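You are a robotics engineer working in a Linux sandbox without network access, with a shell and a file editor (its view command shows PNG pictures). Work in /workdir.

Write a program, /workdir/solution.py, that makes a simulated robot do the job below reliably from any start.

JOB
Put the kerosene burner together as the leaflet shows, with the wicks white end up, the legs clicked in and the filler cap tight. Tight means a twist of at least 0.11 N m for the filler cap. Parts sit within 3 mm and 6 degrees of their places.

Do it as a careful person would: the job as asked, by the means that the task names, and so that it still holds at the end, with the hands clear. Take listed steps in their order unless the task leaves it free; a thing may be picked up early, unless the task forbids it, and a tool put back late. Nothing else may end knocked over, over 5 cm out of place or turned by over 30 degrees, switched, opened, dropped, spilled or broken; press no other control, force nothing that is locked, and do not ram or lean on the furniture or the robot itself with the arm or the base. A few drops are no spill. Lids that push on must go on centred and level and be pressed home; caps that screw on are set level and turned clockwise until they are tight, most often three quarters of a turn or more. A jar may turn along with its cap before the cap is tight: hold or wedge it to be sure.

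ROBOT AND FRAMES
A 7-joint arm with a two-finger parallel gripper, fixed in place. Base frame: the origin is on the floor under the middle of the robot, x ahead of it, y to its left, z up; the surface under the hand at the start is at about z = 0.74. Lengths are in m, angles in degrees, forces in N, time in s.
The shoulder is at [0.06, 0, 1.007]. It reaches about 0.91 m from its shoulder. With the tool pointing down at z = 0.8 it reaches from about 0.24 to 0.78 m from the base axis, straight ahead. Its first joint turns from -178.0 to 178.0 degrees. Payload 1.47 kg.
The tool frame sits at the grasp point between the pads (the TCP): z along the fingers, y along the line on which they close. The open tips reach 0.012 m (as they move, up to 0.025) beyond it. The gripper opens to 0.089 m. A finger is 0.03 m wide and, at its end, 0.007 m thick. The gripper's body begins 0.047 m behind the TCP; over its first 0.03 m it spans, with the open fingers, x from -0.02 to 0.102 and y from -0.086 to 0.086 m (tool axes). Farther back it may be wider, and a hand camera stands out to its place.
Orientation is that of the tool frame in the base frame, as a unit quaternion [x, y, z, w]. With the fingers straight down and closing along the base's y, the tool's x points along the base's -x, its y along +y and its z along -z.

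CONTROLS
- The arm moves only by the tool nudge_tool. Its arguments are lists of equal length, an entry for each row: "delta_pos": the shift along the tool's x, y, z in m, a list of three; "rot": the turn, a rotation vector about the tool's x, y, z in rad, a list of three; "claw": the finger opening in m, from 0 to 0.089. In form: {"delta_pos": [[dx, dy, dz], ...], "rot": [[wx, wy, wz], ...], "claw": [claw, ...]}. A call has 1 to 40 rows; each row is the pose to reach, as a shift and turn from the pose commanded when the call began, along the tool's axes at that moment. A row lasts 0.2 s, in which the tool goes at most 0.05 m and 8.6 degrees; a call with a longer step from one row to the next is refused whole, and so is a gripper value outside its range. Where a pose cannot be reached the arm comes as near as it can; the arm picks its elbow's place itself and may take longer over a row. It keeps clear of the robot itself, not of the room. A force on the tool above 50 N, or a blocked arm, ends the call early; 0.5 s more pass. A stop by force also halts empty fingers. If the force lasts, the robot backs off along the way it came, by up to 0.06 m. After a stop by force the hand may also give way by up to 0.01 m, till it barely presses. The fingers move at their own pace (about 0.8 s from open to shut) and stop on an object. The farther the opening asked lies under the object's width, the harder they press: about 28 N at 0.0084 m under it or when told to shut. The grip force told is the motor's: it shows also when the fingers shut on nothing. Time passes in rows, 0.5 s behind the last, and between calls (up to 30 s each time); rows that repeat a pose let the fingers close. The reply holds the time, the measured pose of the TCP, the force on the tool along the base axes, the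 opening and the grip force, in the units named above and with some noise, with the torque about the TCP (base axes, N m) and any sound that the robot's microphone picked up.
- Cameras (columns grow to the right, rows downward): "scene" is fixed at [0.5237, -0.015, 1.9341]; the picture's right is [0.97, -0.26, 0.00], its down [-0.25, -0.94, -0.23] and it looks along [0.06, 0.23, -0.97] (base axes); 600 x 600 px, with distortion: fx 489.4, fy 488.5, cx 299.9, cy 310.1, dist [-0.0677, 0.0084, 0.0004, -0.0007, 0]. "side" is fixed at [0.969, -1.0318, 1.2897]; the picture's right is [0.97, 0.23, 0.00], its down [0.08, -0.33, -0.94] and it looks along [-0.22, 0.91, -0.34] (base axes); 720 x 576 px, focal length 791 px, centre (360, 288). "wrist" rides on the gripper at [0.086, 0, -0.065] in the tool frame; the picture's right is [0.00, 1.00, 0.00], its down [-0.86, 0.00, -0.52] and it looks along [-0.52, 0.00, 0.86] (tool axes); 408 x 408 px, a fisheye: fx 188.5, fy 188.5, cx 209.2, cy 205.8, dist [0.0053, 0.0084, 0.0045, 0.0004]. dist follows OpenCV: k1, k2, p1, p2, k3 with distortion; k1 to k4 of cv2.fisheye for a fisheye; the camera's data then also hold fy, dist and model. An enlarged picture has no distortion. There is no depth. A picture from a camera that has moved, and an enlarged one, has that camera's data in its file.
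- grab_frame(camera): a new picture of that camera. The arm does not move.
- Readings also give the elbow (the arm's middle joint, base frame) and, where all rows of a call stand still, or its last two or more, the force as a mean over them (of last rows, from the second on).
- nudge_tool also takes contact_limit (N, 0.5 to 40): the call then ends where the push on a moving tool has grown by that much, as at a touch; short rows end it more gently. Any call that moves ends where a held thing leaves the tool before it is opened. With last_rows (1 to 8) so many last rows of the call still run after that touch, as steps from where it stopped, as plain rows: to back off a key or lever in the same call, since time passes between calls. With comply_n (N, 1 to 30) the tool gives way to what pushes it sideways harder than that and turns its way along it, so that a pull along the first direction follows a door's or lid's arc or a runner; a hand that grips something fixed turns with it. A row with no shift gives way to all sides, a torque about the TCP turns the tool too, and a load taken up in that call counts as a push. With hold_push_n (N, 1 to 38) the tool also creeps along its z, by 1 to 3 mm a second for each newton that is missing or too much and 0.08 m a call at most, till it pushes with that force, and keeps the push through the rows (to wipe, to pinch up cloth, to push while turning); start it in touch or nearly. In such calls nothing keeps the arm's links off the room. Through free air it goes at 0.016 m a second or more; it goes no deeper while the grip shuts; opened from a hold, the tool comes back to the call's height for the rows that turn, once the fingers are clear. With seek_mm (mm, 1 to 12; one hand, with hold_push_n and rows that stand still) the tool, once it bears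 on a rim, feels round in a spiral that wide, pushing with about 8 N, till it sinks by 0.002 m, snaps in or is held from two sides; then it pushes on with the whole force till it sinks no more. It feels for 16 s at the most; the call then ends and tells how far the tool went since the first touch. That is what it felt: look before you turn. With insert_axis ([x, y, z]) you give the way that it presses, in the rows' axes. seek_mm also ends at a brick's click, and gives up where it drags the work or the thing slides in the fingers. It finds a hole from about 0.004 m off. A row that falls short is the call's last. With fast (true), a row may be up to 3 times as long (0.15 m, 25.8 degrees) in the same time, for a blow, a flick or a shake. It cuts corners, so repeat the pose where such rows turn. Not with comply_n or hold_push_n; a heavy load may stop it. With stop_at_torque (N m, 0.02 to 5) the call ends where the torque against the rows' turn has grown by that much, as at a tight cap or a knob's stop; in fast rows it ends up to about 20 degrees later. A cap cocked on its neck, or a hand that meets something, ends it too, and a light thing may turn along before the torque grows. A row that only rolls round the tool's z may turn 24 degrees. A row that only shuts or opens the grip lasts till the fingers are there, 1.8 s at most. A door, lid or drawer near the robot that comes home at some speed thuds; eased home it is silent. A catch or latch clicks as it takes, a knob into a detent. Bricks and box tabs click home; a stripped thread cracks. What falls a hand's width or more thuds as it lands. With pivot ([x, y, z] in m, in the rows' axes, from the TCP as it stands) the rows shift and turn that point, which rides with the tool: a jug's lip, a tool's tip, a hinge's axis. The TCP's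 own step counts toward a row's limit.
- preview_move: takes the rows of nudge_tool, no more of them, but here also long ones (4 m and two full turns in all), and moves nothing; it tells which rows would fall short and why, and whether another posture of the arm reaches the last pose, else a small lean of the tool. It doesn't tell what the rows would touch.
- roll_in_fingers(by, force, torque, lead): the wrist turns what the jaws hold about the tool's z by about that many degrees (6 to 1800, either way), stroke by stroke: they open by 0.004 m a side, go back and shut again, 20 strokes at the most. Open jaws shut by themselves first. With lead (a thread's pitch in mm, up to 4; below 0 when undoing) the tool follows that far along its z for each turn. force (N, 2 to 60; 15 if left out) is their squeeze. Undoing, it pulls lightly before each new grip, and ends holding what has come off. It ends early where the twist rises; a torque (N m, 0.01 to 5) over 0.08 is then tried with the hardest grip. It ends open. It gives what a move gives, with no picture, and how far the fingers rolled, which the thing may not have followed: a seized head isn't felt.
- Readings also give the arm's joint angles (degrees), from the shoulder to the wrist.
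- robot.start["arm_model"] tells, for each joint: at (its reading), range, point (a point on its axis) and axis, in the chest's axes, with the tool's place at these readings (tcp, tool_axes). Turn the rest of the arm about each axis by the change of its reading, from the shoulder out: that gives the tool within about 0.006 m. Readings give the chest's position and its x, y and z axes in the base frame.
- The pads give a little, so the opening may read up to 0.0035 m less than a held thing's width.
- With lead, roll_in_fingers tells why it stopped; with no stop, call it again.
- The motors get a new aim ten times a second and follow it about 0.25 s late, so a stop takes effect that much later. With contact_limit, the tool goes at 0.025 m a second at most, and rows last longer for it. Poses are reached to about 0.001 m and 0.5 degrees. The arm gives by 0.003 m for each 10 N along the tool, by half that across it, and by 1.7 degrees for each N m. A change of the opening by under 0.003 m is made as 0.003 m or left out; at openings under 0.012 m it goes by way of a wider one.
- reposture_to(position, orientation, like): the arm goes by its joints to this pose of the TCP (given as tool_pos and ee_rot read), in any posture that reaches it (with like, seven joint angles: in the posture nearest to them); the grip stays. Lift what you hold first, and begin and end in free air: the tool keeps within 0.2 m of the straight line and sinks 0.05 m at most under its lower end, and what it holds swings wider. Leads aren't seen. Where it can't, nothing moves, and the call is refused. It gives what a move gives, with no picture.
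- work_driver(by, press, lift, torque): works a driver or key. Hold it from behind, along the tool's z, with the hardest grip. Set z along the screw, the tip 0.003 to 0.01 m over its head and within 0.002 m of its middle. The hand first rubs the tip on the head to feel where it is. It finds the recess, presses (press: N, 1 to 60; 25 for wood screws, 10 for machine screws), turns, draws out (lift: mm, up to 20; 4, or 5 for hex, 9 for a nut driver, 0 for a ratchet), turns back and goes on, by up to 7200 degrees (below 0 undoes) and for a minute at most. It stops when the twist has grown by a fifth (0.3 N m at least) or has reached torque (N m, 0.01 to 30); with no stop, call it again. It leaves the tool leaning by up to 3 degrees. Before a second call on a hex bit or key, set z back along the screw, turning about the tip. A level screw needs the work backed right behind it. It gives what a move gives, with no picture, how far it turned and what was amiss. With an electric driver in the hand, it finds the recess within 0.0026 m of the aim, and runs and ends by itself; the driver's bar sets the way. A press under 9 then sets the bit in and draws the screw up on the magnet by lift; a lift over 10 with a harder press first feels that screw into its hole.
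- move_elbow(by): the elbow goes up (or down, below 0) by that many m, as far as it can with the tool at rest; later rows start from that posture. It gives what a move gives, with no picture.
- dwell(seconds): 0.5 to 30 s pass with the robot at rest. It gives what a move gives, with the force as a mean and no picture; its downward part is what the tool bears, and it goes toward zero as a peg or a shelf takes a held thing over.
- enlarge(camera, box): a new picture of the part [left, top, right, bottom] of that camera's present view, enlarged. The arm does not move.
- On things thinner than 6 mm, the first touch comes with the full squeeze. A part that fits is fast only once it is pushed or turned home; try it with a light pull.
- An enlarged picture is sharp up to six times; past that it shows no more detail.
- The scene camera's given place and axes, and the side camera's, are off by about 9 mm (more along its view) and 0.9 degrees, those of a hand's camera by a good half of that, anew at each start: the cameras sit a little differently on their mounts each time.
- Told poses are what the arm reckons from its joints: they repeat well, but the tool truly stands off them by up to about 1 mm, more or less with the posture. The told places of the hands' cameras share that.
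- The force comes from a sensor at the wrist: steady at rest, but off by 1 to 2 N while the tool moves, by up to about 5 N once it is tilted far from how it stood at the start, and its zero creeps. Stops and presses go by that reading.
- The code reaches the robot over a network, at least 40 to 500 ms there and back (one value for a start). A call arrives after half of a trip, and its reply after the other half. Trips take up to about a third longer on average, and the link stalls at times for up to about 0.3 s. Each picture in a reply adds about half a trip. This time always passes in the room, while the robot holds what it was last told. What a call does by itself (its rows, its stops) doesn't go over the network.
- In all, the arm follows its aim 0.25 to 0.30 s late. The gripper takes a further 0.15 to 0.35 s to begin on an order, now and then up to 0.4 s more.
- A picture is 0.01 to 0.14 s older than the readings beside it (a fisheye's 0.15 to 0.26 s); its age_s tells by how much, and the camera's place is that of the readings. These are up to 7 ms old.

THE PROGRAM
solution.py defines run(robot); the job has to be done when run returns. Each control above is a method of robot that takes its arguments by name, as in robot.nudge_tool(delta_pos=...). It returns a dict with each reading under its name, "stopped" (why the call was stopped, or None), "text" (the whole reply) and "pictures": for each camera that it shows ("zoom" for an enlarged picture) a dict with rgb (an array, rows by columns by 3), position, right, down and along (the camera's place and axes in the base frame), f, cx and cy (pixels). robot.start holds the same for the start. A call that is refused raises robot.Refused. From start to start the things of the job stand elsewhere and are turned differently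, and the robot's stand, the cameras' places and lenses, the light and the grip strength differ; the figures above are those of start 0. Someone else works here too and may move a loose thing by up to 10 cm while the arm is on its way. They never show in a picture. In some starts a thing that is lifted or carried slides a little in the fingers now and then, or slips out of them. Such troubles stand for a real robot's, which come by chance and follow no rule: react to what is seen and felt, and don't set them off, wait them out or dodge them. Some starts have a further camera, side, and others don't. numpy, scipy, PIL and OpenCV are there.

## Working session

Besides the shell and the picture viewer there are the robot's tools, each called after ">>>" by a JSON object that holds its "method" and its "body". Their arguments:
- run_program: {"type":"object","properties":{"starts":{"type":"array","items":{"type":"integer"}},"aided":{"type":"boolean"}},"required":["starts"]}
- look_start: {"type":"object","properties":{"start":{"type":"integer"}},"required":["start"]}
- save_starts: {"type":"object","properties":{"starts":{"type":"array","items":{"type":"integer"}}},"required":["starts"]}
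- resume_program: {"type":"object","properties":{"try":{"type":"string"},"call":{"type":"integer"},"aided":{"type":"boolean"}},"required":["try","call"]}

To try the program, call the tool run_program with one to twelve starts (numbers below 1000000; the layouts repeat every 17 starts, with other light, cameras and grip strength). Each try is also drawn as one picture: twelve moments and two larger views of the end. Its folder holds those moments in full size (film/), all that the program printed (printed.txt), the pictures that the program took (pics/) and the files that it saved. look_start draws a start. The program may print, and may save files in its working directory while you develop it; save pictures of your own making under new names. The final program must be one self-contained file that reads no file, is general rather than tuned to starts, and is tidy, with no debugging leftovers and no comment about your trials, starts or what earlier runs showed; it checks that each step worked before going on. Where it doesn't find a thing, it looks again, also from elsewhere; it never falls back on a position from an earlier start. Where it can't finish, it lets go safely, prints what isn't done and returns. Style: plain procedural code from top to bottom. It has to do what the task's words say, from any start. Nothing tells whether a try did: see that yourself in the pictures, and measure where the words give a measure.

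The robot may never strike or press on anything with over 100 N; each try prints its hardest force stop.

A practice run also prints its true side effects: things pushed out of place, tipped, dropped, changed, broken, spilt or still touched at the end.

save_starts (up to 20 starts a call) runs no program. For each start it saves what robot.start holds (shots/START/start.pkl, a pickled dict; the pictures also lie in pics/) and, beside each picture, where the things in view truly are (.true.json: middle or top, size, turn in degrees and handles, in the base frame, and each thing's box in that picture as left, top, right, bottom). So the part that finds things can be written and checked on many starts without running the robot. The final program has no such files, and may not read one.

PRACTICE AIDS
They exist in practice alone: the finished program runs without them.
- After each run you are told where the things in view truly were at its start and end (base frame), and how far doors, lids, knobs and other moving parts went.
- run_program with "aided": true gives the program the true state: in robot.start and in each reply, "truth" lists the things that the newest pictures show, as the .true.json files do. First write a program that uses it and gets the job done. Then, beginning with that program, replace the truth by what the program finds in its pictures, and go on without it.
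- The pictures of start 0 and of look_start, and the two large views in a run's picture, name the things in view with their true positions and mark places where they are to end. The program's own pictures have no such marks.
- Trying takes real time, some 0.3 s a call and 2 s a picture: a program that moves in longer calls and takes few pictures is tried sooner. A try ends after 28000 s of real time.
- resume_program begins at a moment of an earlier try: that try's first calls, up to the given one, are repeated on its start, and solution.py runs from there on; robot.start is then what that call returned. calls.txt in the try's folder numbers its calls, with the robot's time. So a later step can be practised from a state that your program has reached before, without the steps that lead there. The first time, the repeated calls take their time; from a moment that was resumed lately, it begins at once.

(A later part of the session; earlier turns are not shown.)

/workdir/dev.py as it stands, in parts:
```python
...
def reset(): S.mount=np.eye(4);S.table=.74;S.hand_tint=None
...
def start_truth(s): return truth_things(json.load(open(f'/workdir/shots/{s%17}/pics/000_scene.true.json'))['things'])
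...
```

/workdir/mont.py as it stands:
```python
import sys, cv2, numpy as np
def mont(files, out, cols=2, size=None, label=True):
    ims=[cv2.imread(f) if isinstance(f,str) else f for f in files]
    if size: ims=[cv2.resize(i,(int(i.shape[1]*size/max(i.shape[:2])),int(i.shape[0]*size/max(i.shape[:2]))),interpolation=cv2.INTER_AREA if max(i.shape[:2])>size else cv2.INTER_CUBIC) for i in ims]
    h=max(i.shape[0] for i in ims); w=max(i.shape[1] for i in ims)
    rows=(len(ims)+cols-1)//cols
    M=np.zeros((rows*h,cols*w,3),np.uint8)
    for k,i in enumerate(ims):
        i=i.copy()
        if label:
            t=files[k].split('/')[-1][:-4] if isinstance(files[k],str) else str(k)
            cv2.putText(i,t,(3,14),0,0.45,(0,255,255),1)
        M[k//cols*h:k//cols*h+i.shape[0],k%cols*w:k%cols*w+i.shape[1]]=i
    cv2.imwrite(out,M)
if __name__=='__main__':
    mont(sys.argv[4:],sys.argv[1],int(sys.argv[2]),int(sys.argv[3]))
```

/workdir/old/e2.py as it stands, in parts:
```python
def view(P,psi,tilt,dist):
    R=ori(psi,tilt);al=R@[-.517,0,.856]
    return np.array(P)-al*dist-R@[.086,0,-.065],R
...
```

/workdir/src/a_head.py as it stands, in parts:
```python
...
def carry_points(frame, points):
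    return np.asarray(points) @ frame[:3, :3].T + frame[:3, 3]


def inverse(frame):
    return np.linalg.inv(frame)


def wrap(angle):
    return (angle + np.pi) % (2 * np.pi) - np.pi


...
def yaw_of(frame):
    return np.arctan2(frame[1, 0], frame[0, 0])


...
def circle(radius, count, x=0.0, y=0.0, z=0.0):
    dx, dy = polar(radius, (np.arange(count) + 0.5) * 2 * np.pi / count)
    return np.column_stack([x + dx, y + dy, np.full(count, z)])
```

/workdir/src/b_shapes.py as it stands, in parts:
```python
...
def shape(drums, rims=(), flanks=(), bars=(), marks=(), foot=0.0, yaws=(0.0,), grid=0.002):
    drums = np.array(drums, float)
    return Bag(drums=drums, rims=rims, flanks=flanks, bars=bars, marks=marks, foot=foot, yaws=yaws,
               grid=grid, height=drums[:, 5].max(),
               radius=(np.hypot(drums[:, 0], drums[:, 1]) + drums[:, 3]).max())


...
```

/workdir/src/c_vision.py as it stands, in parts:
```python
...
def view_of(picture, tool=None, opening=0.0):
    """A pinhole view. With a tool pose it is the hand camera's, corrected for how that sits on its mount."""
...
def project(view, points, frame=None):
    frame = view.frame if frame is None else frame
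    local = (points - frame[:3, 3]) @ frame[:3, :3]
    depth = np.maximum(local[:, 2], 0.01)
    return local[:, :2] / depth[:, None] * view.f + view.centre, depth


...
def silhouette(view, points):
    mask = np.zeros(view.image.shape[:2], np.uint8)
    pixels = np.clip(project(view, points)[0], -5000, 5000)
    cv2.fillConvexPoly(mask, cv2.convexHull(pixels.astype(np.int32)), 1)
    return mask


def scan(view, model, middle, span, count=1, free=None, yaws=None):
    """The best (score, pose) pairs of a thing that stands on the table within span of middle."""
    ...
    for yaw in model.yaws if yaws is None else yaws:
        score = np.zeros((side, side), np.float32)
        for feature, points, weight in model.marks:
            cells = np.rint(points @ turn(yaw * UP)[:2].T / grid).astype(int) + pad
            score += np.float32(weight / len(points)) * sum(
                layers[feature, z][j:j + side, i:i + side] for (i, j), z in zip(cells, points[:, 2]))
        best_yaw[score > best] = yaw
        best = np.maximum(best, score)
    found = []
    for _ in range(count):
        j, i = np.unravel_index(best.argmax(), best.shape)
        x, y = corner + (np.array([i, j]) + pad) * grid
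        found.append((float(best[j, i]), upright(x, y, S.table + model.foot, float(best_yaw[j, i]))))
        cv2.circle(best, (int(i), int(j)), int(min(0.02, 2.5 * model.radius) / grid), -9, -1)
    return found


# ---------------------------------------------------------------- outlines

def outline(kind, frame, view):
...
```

View /workdir/v/a.png

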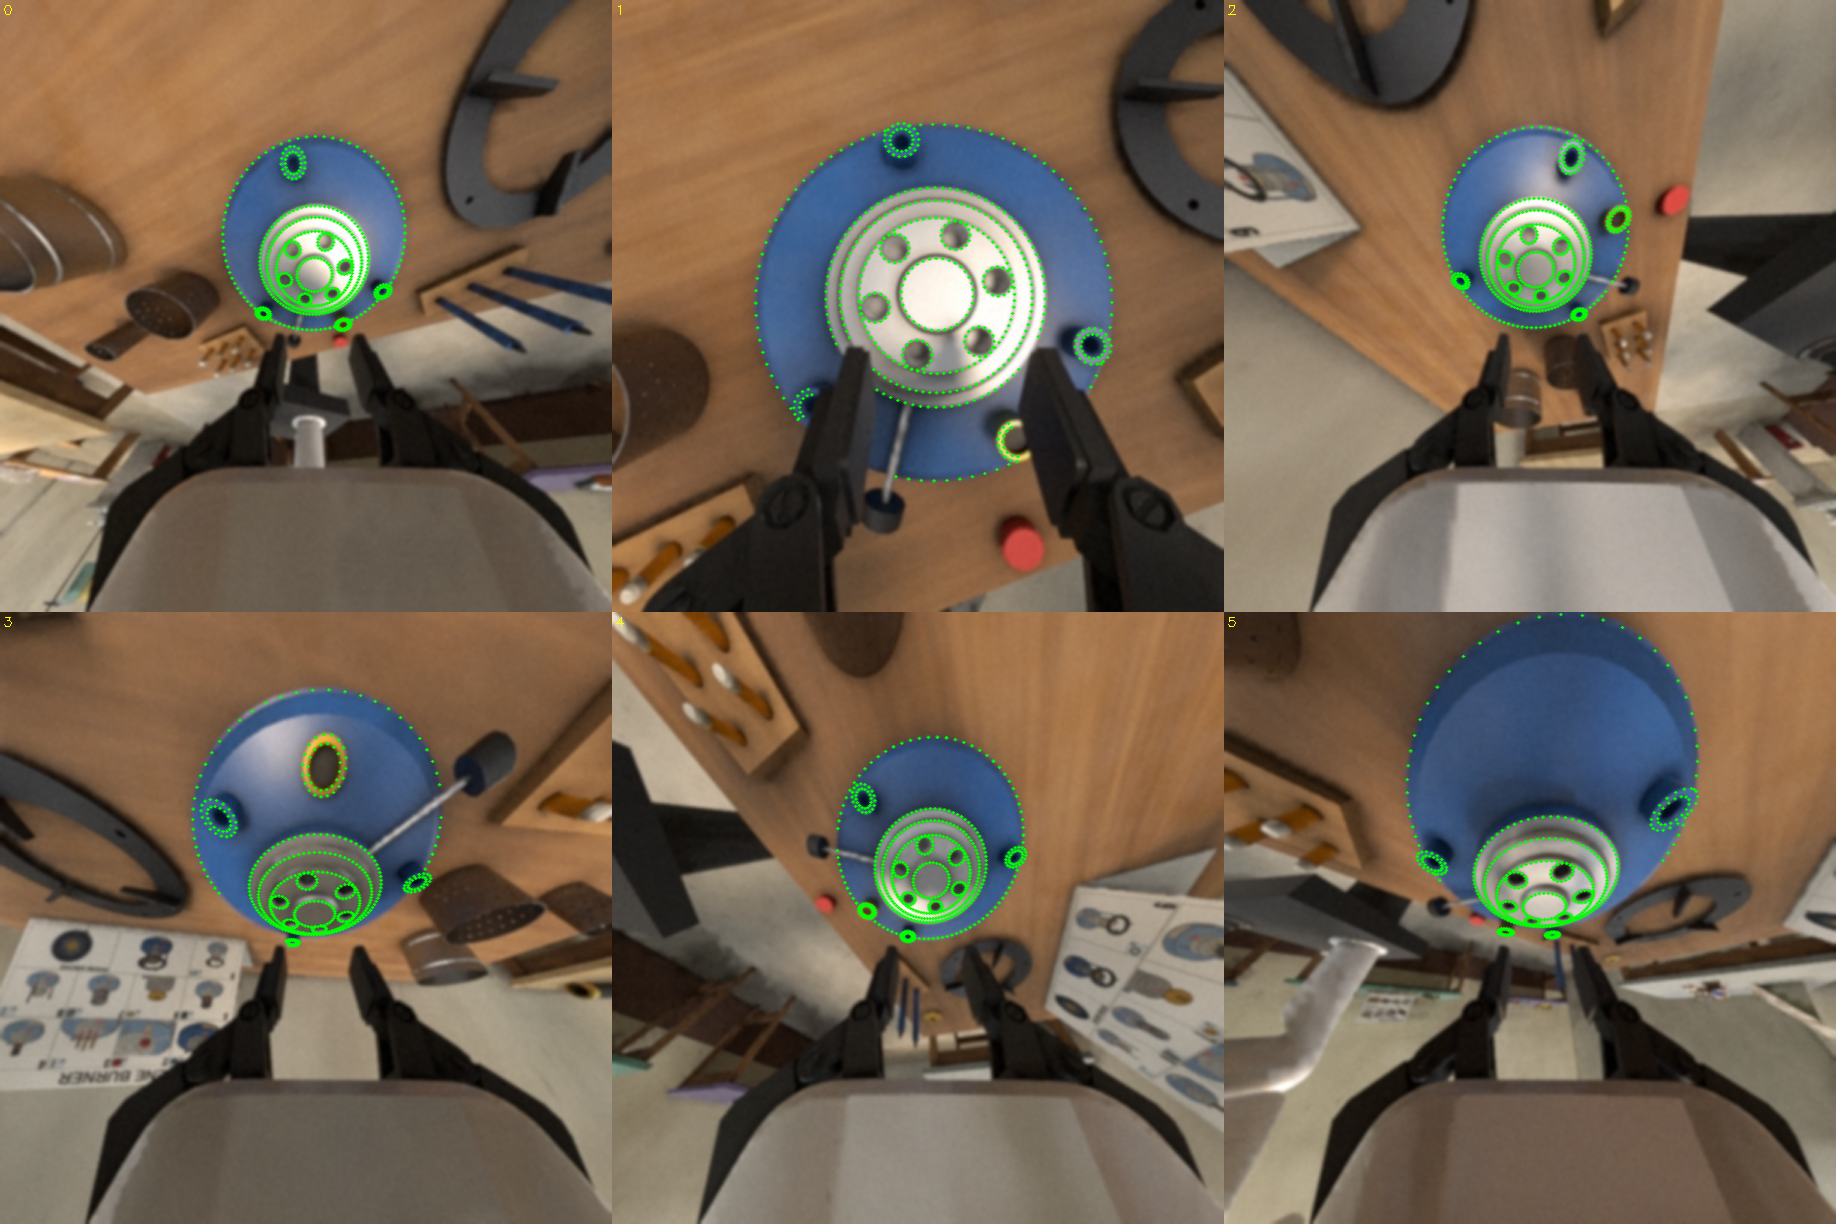

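View /workdir/v/b.png

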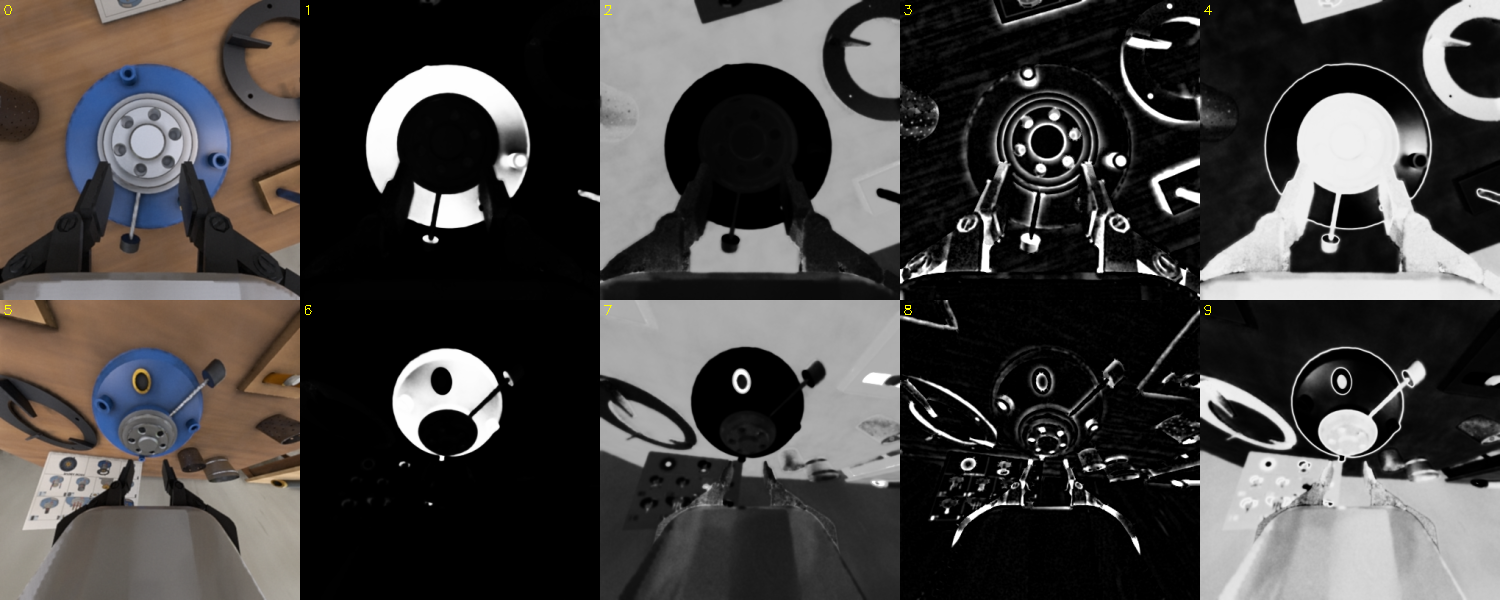

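```bash
cd /workdir && python3 - <<'EOF'
s=open('src/c_vision.py').read()
s=s.replace("""    found = []
    for _ in range(count):""","""    best[np.hypot(*np.mgrid[-half:half + 1, -half:half + 1]) > half] = -9
    found = []
    for _ in range(count):""")
s=s.replace('''# ---------------------------------------------------------------- outlines
''','''def hull_points(kind, frame):
    return carry_points(frame, np.concatenate([circle(outer + 0.004, 16, x, y, z)
                                               for x, y, _, outer, low, high in SHAPES[kind].drums
                                               for z in (low, high)]))


def board_points(frame):
    return carry_points(frame, [(side * (BOARD_HALF + 0.015), y, z) for side in (-1, 1) for y, z in
                                ((-0.008, 0), (BOARD_BACK + 0.02, 0), (BOARD_BACK, BOARD_TOP + 0.02))])


def stitch(tiles):
    """One picture out of enlarged parts of the same camera's view."""
    f = min(tile['f'] for tile in tiles)
    corners = np.array([(np.array(edge) - (tile['cx'], tile['cy'])) * f / tile['f']
                        for tile in tiles for edge in ((0, 0), tile['rgb'].shape[1::-1])])
    centre, size = -corners.min(axis=0), np.ptp(corners, axis=0).astype(int)
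    whole = np.zeros((size[1], size[0], 3), np.uint8)
    for tile in tiles:
        k = f / tile['f']
        shift = centre - 0.5 - k * (np.array([tile['cx'], tile['cy']]) - 0.5)
        cv2.warpAffine(tile['rgb'], np.array([[k, 0, shift[0]], [0, k, shift[1]]]), whole.shape[1::-1], whole,
                       cv2.INTER_CUBIC, cv2.BORDER_TRANSPARENT)
    return dict(tiles[0], rgb=whole, f=f, cx=centre[0], cy=centre[1])


def coarse(model, grid):
    return Bag(**dict(vars(model), grid=grid))


def read_overview(view, middle, counts):
    """The tank, the leaflet and the loose parts as a view of the whole table shows them."""
    tank = scan(view, coarse(SHAPES['tank'], 0.006), middle, 0.6, yaws=[0])[0][1]
    score, tank = scan(view, SHAPES['tank'], tank[:2, 3], 0.02)[0]
    free = 1 - silhouette(view, hull_points('tank', tank))
    board = scan(view, BOARD, tank[:2, 3], 0.6, free=free)[0]
    free &= 1 - silhouette(view, board_points(board[1]))
    things = []
    for kind, count in counts.items():
        found = scan(view, SHAPES[kind], tank[:2, 3], 0.68, count + 1, free, [0] if kind == 'ring' else None)
        things.append((kind, found))
        for _, frame in found[:count]:
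            if kind not in ('wick', 'leg'):
                free &= 1 - silhouette(view, hull_points(kind, frame))
    return (score, tank), board, things


# ---------------------------------------------------------------- outlines
''')
open('src/c_vision.py','w').write(s)
EOF
cat > t_sur.py <<'EOF'
from dev import *
import sys
def test(name,pic,s):
    reset();v=view_of(pic);t0=time.time();mid=v.frame[:3,3]+v.frame[:3,2]*(.74-v.frame[2,3])/v.frame[2,2]
    (sc,tank),(bs,board),th=read_overview(v,mid,COUNTS);tr=start_truth(s);tt=dict(tr)['tank'];off=(tank-tt)[:2,3]
    o=f'{name} tank {sc:.2f} {np.linalg.norm(off)*1e3:.0f} y{wrap(yaw_of(tank)-yaw_of(tt))/DEG:.0f} bd {bs:.2f} {carry_points(inverse(board),tank[:3,3])[:2].round(2)}'
    for k,f in th:
        n=COUNTS[k];e=[min([np.linalg.norm((T-U)[:2,3]-off) for kk,U in tr if kk==k] or [0])*1e3 for _,T in f[:n]]
        o+=f' | {k[:3]} {f[n-1][0]:.2f}/{f[n][0]:.2f} {max(e):.0f}'+('!!' if max(e)>20 else '')
    print(o,f'{time.time()-t0:.1f}s')
    im=cv2.cvtColor(pic['rgb'],cv2.COLOR_RGB2BGR)
    for P in [board_points(board)]+[hull_points(k,T) for k,f in th for _,T in f[:-1]]:cv2.polylines(im,[cv2.convexHull(project(v,P)[0].astype(np.int32))],True,(0,255,0),1+len(im)//1000)
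    return im
if __name__=='__main__':
  ims=[]
  if sys.argv[1]=='t':
    for s in (0,2,3,4,5):
        L=pickle.load(open(f'runs/007_start{s}/log.pkl','rb'));ims.append(test(s,stitch([l['pic'] for l in L[1:5]]),s))
    mont(ims,'v/a.png',3,660)
  else:
    for s in map(int,sys.argv[1:]):
        c=dict(pickle.load(open(f'shots/{s}/start.pkl','rb'))['pictures']['scene']);K=np.array([[c['f'],0,c['cx']-.5],[0,c['fy'],c['cy']-.5],[0,0,1]]);K2=np.array([[2*c['f'],0,2*c['cx']-.5],[0,2*c['f'],2*c['cy']-.5],[0,0,1]])
        c.update(rgb=cv2.remap(c['rgb'],*cv2.initUndistortRectifyMap(K,c['dist'],None,K2,(1200,1200),cv2.CV_32FC1),cv2.INTER_CUBIC),f=2*c['f'],cx=2*c['cx'],cy=2*c['cy'])
        ims.append(test(s,c,s))
    mont(ims,'v/a.png',4,500)
EOF
python3 t_sur.py t
```

```text
0 tank 2.00 6 y-0 bd 3.51 [-0.2  -0.21] | spr 0.98/0.35 8 | cap 0.99/0.14 3 | rin 1.67/1.28 6 | jac 1.17/0.49 8 | out 0.91/0.44 3 | inn 1.03/0.47 6 | leg 0.56/0.37 11 | wic 1.12/0.61 8 1.4s
2 tank 2.07 19 y1 bd 3.54 [-0.27 -0.14] | spr 1.00/0.34 3 | cap 0.99/0.15 1 | rin 1.66/1.28 5 | jac 1.07/0.53 4 | out 0.76/0.49 4 | inn 0.86/0.52 2 | leg 0.48/0.39 14 | wic 1.13/0.59 4 1.3s
3 tank 1.99 12 y-1 bd 3.58 [-0.32 -0.24] | spr 1.00/0.33 5 | cap 0.99/0.13 4 | rin 1.63/1.28 3 | jac 1.09/0.43 1 | out 1.05/0.41 3 | inn 0.96/0.46 4 | leg 0.82/0.43 5 | wic 0.95/0.64 2 1.3s
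4 tank 2.07 18 y1 bd 3.55 [-0.16 -0.23] | spr 1.00/0.34 6 | cap 0.99/0.18 3 | rin 1.66/1.27 4 | jac 1.18/0.49 3 | out 0.89/0.41 2 | inn 1.18/0.52 3 | leg 0.52/0.44 5 | wic 0.98/0.78 6 0.9s
5 tank 2.04 23 y0 bd 3.54 [-0.18 -0.25] | spr 1.00/0.34 6 | cap 1.00/0.15 4 | rin 1.69/1.28 7 | jac 0.78/0.60 13 | out 0.65/0.45 7 | inn 0.82/0.55 7 | leg 0.39/0.37 7 | wic 1.18/0.81 5 0.9s
```

View /workdir/v/a.png

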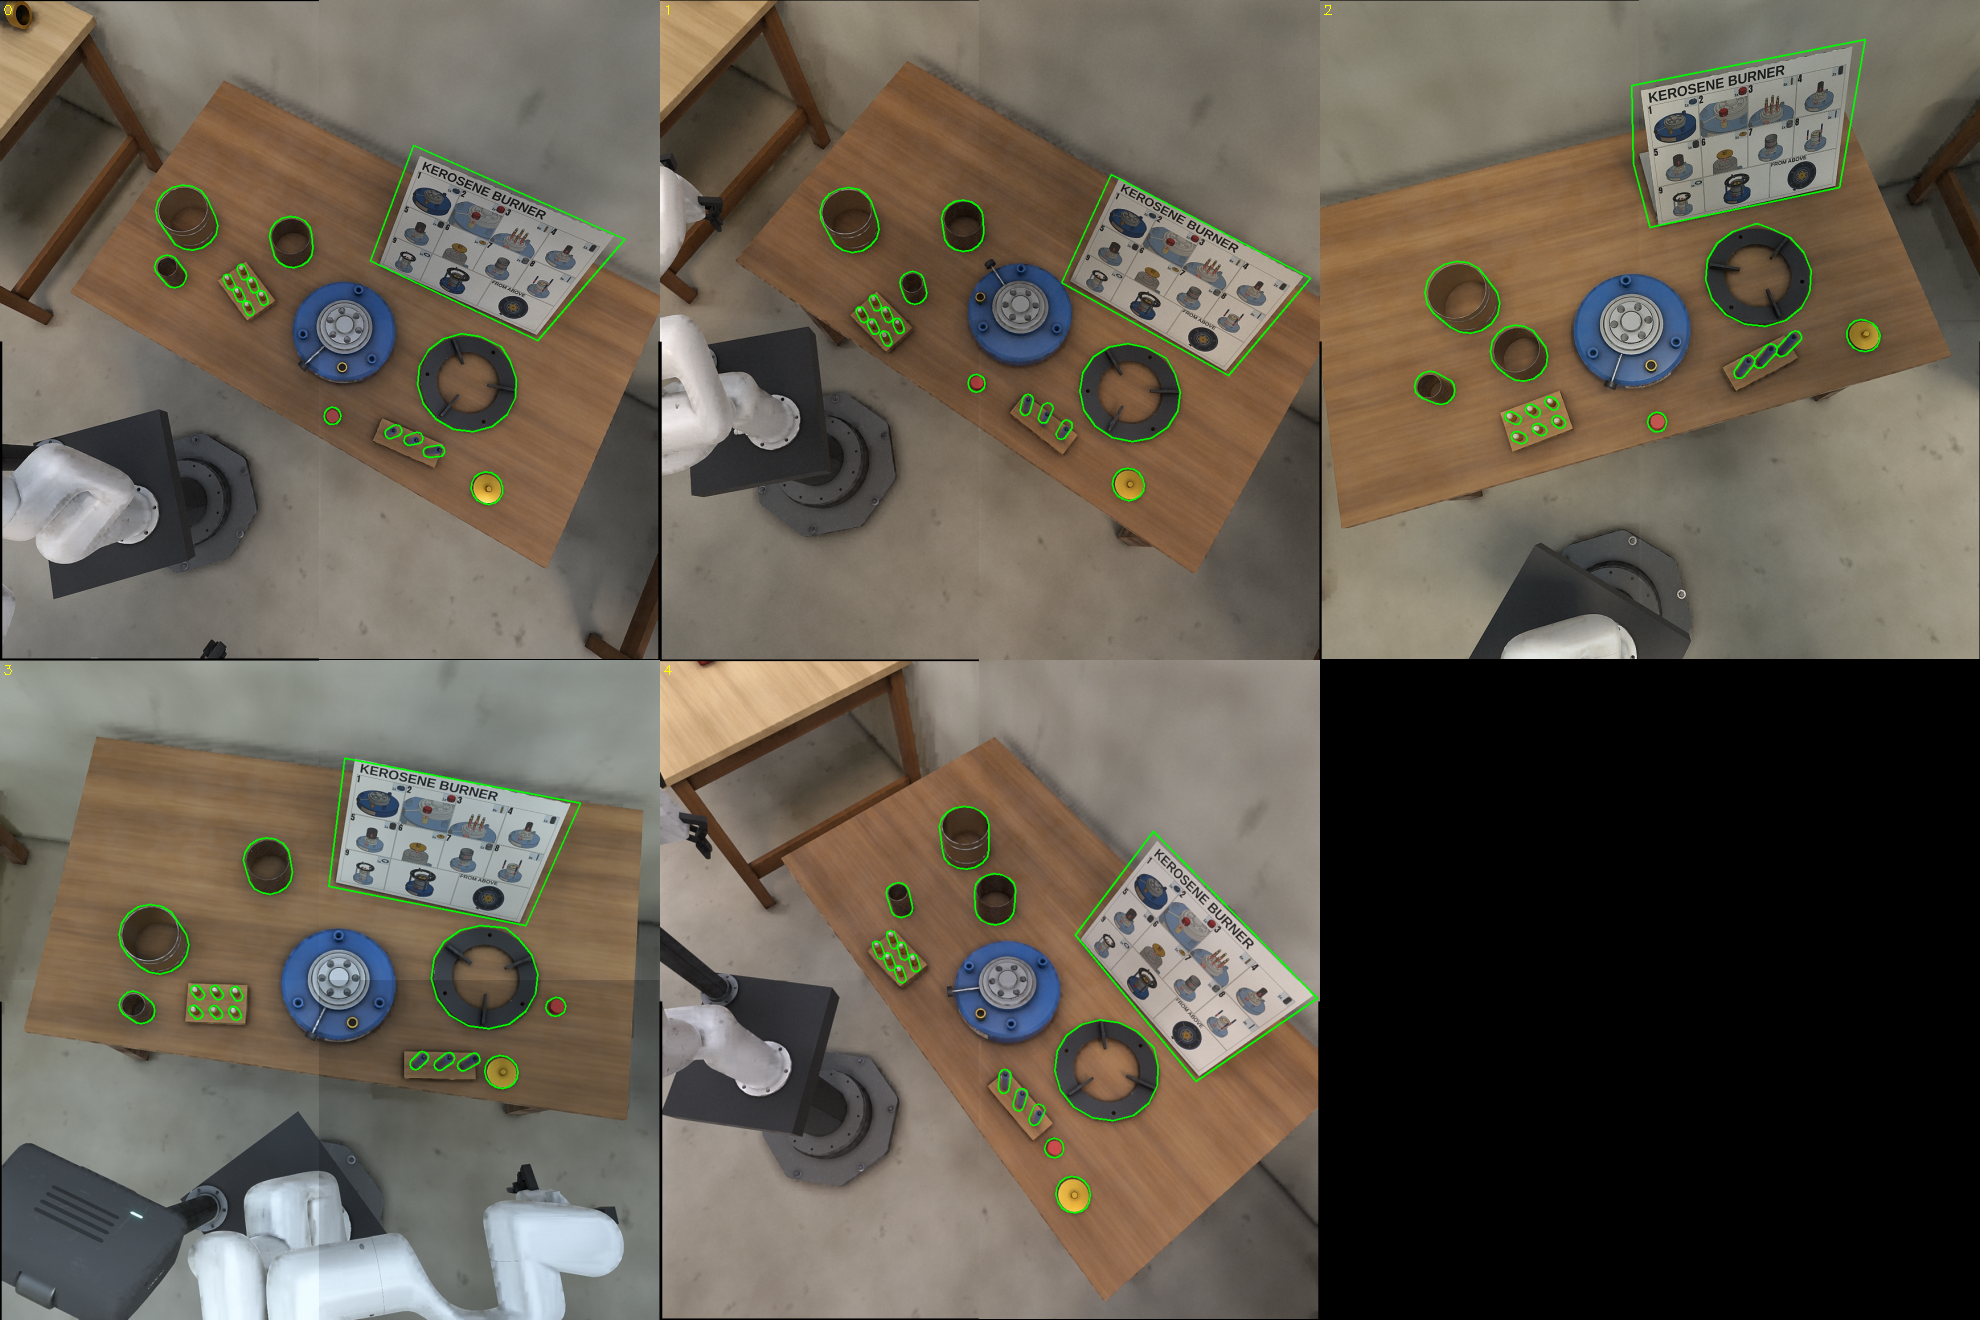

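```bash
cd /workdir && cat > old/legs.py <<'EOF'
import sys;sys.path.insert(0,'.')
from dev import *
ims=[]
for s in (0,2,4,5):
    L=pickle.load(open(f'runs/007_start{s}/log.pkl','rb'));pic=stitch([l['pic'] for l in L[1:5]]);reset();v=view_of(pic);mid=v.frame[:3,3]+v.frame[:3,2]*(.74-v.frame[2,3])/v.frame[2,2]
    (sc,tank),(bs,board),th=read_overview(v,mid,COUNTS);th=dict(th)
    print(s,[(round(sc,2),T[:2,3].round(3).tolist()) for sc,T in th['leg']],[(round(sc,2),T[:2,3].round(3).tolist()) for sc,T in th['wick'][-2:]])
    u=project(v,np.array([th['leg'][0][1][:3,3]+.06*UP]))[0][0].astype(int);sl=np.s_[u[1]-80:u[1]+80,u[0]-80:u[0]+80]
    ims+=[cv2.cvtColor(pic['rgb'][sl],cv2.COLOR_RGB2BGR),cv2.cvtColor((v.maps['blue'][sl]*255).astype(np.uint8),cv2.COLOR_GRAY2BGR)]
mont(ims,'v/b.png',4,400)
EOF
python3 old/legs.py; python3 t_sur.py 6 8 14 17 20 21 22 25 27 30 31 33 | cut -c1-260
```

```text
0 [(0.71, [0.676, 0.014]), (0.57, [0.713, -0.011]), (0.56, [0.748, -0.047]), (0.37, [0.766, -0.044])] [(1.12, [0.454, 0.437]), (0.61, [0.668, 0.011])]
2 [(0.5, [0.684, -0.095]), (0.49, [0.715, -0.138]), (0.48, [0.646, -0.069]), (0.39, [0.658, -0.054])] [(1.13, [0.391, 0.18]), (0.59, [1.35, 0.091])]
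4 [(0.56, [0.485, 0.077]), (0.53, [0.446, 0.107]), (0.52, [0.406, 0.138]), (0.44, [0.436, 0.267])] [(0.98, [0.128, 0.476]), (0.78, [-0.068, 0.156])]
5 [(0.47, [0.679, -0.008]), (0.43, [0.642, 0.018]), (0.39, [0.604, 0.051]), (0.37, [0.64, 0.037])] [(1.18, [0.258, 0.337]), (0.81, [-0.033, 0.168])]
6 tank 1.94 22 y1 bd 3.41 [-0.32 -0.23] | spr 0.97/0.33 4 | cap 0.99/0.12 3 | rin 1.66/1.28 3 | jac 0.91/0.45 6 | out 0.63/0.42 4 | inn 0.85/0.45 7 | leg 0.24/0.14 9 | wic 0.73/0.60 5 1.6s
8 tank 1.97 11 y1 bd 3.41 [-0.17 -0.3 ] | spr 0.98/0.34 5 | cap 0.99/0.16 5 | rin 1.65/1.32 3 | jac 0.44/0.37 13 | out 0.56/0.41 5 | inn 0.77/0.51 2 | leg 0.31/0.21 10 | wic 0.94/0.60 5 1.5s
14 tank 1.96 19 y3 bd 3.56 [0.21 0.45] | spr 0.66/0.35 8 | cap 0.98/0.14 1 | rin 1.64/1.29 3 | jac 0.93/0.39 1 | out 0.96/0.41 1 | inn 0.83/0.46 2 | leg 0.53/0.46 361!! | wic 0.76/0.74 562!! 1.4s
17 tank 1.98 22 y3 bd 3.49 [-0.2  -0.21] | spr 0.93/0.41 8 | cap 0.98/0.16 2 | rin 1.63/1.32 5 | jac 0.88/0.40 4 | out 0.76/0.44 2 | inn 0.82/0.43 5 | leg 0.74/0.59 7 | wic 0.75/0.70 4 1.4s
20 tank 2.00 40 y2 bd 3.49 [-0.32 -0.25] | spr 0.98/0.36 3 | cap 0.99/0.16 3 | rin 1.66/1.27 3 | jac 0.63/0.43 6 | out 0.73/0.47 3 | inn 0.81/0.48 6 | leg 0.34/0.29 4 | wic 0.88/0.59 2 1.4s
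21 tank 1.97 9 y1 bd 3.50 [-0.15 -0.24] | spr 0.68/0.38 7 | cap 0.87/0.18 8 | rin 1.61/1.29 6 | jac 1.09/0.48 5 | out 1.09/0.50 6 | inn 0.79/0.60 5 | leg 0.61/0.60 11 | wic 1.10/0.77 7 1.4s
22 tank 2.01 7 y0 bd 3.42 [-0.19 -0.24] | spr 0.76/0.41 5 | cap 0.96/0.17 4 | rin 1.62/1.33 3 | jac 0.64/0.43 4 | out 0.77/0.41 2 | inn 0.76/0.45 2 | leg 0.44/0.37 7 | wic 0.69/0.64 2 1.3s
25 tank 2.00 24 y1 bd 3.57 [-0.18 -0.3 ] | spr 0.99/0.34 4 | cap 0.99/0.21 3 | rin 1.65/1.32 5 | jac 0.60/0.46 5 | out 0.73/0.46 7 | inn 0.90/0.47 5 | leg 0.42/0.19 8 | wic 1.05/0.59 2 1.2s
27 tank 1.94 7 y0 bd 3.56 [-0.16 -0.22] | spr 0.97/0.36 10 | cap 0.45/0.16 6 | rin 1.65/1.32 7 | jac 1.06/0.44 7 | out 0.85/0.37 1 | inn 0.87/0.44 7 | leg 0.39/0.36 11 | wic 0.64/0.55 231!! 1.4s
30 tank 1.97 7 y3 bd 3.49 [-0.22 -0.2 ] | spr 0.96/0.35 8 | cap 0.98/0.14 3 | rin 1.66/1.33 6 | jac 0.70/0.45 2 | out 0.81/0.50 1 | inn 0.70/0.47 3 | leg 0.45/0.36 7 | wic 0.89/0.78 5 1.4s
31 tank 1.95 9 y0 bd 3.48 [-0.18 -0.2 ] | spr 0.87/0.36 8 | cap 0.99/0.13 6 | rin 1.65/1.33 5 | jac 0.82/0.48 6 | out 0.66/0.47 5 | inn 0.53/0.48 10 | leg 0.36/0.25 9 | wic 0.91/0.62 8 1.4s
33 tank 2.02 16 y1 bd 3.54 [-0.23 -0.27] | spr 0.98/0.38 6 | cap 0.99/0.15 3 | rin 1.67/1.29 3 | jac 0.57/0.39 2 | out 0.82/0.39 3 | inn 0.83/0.52 4 | leg 0.52/0.49 9 | wic 0.88/0.62 4 1.4s
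```

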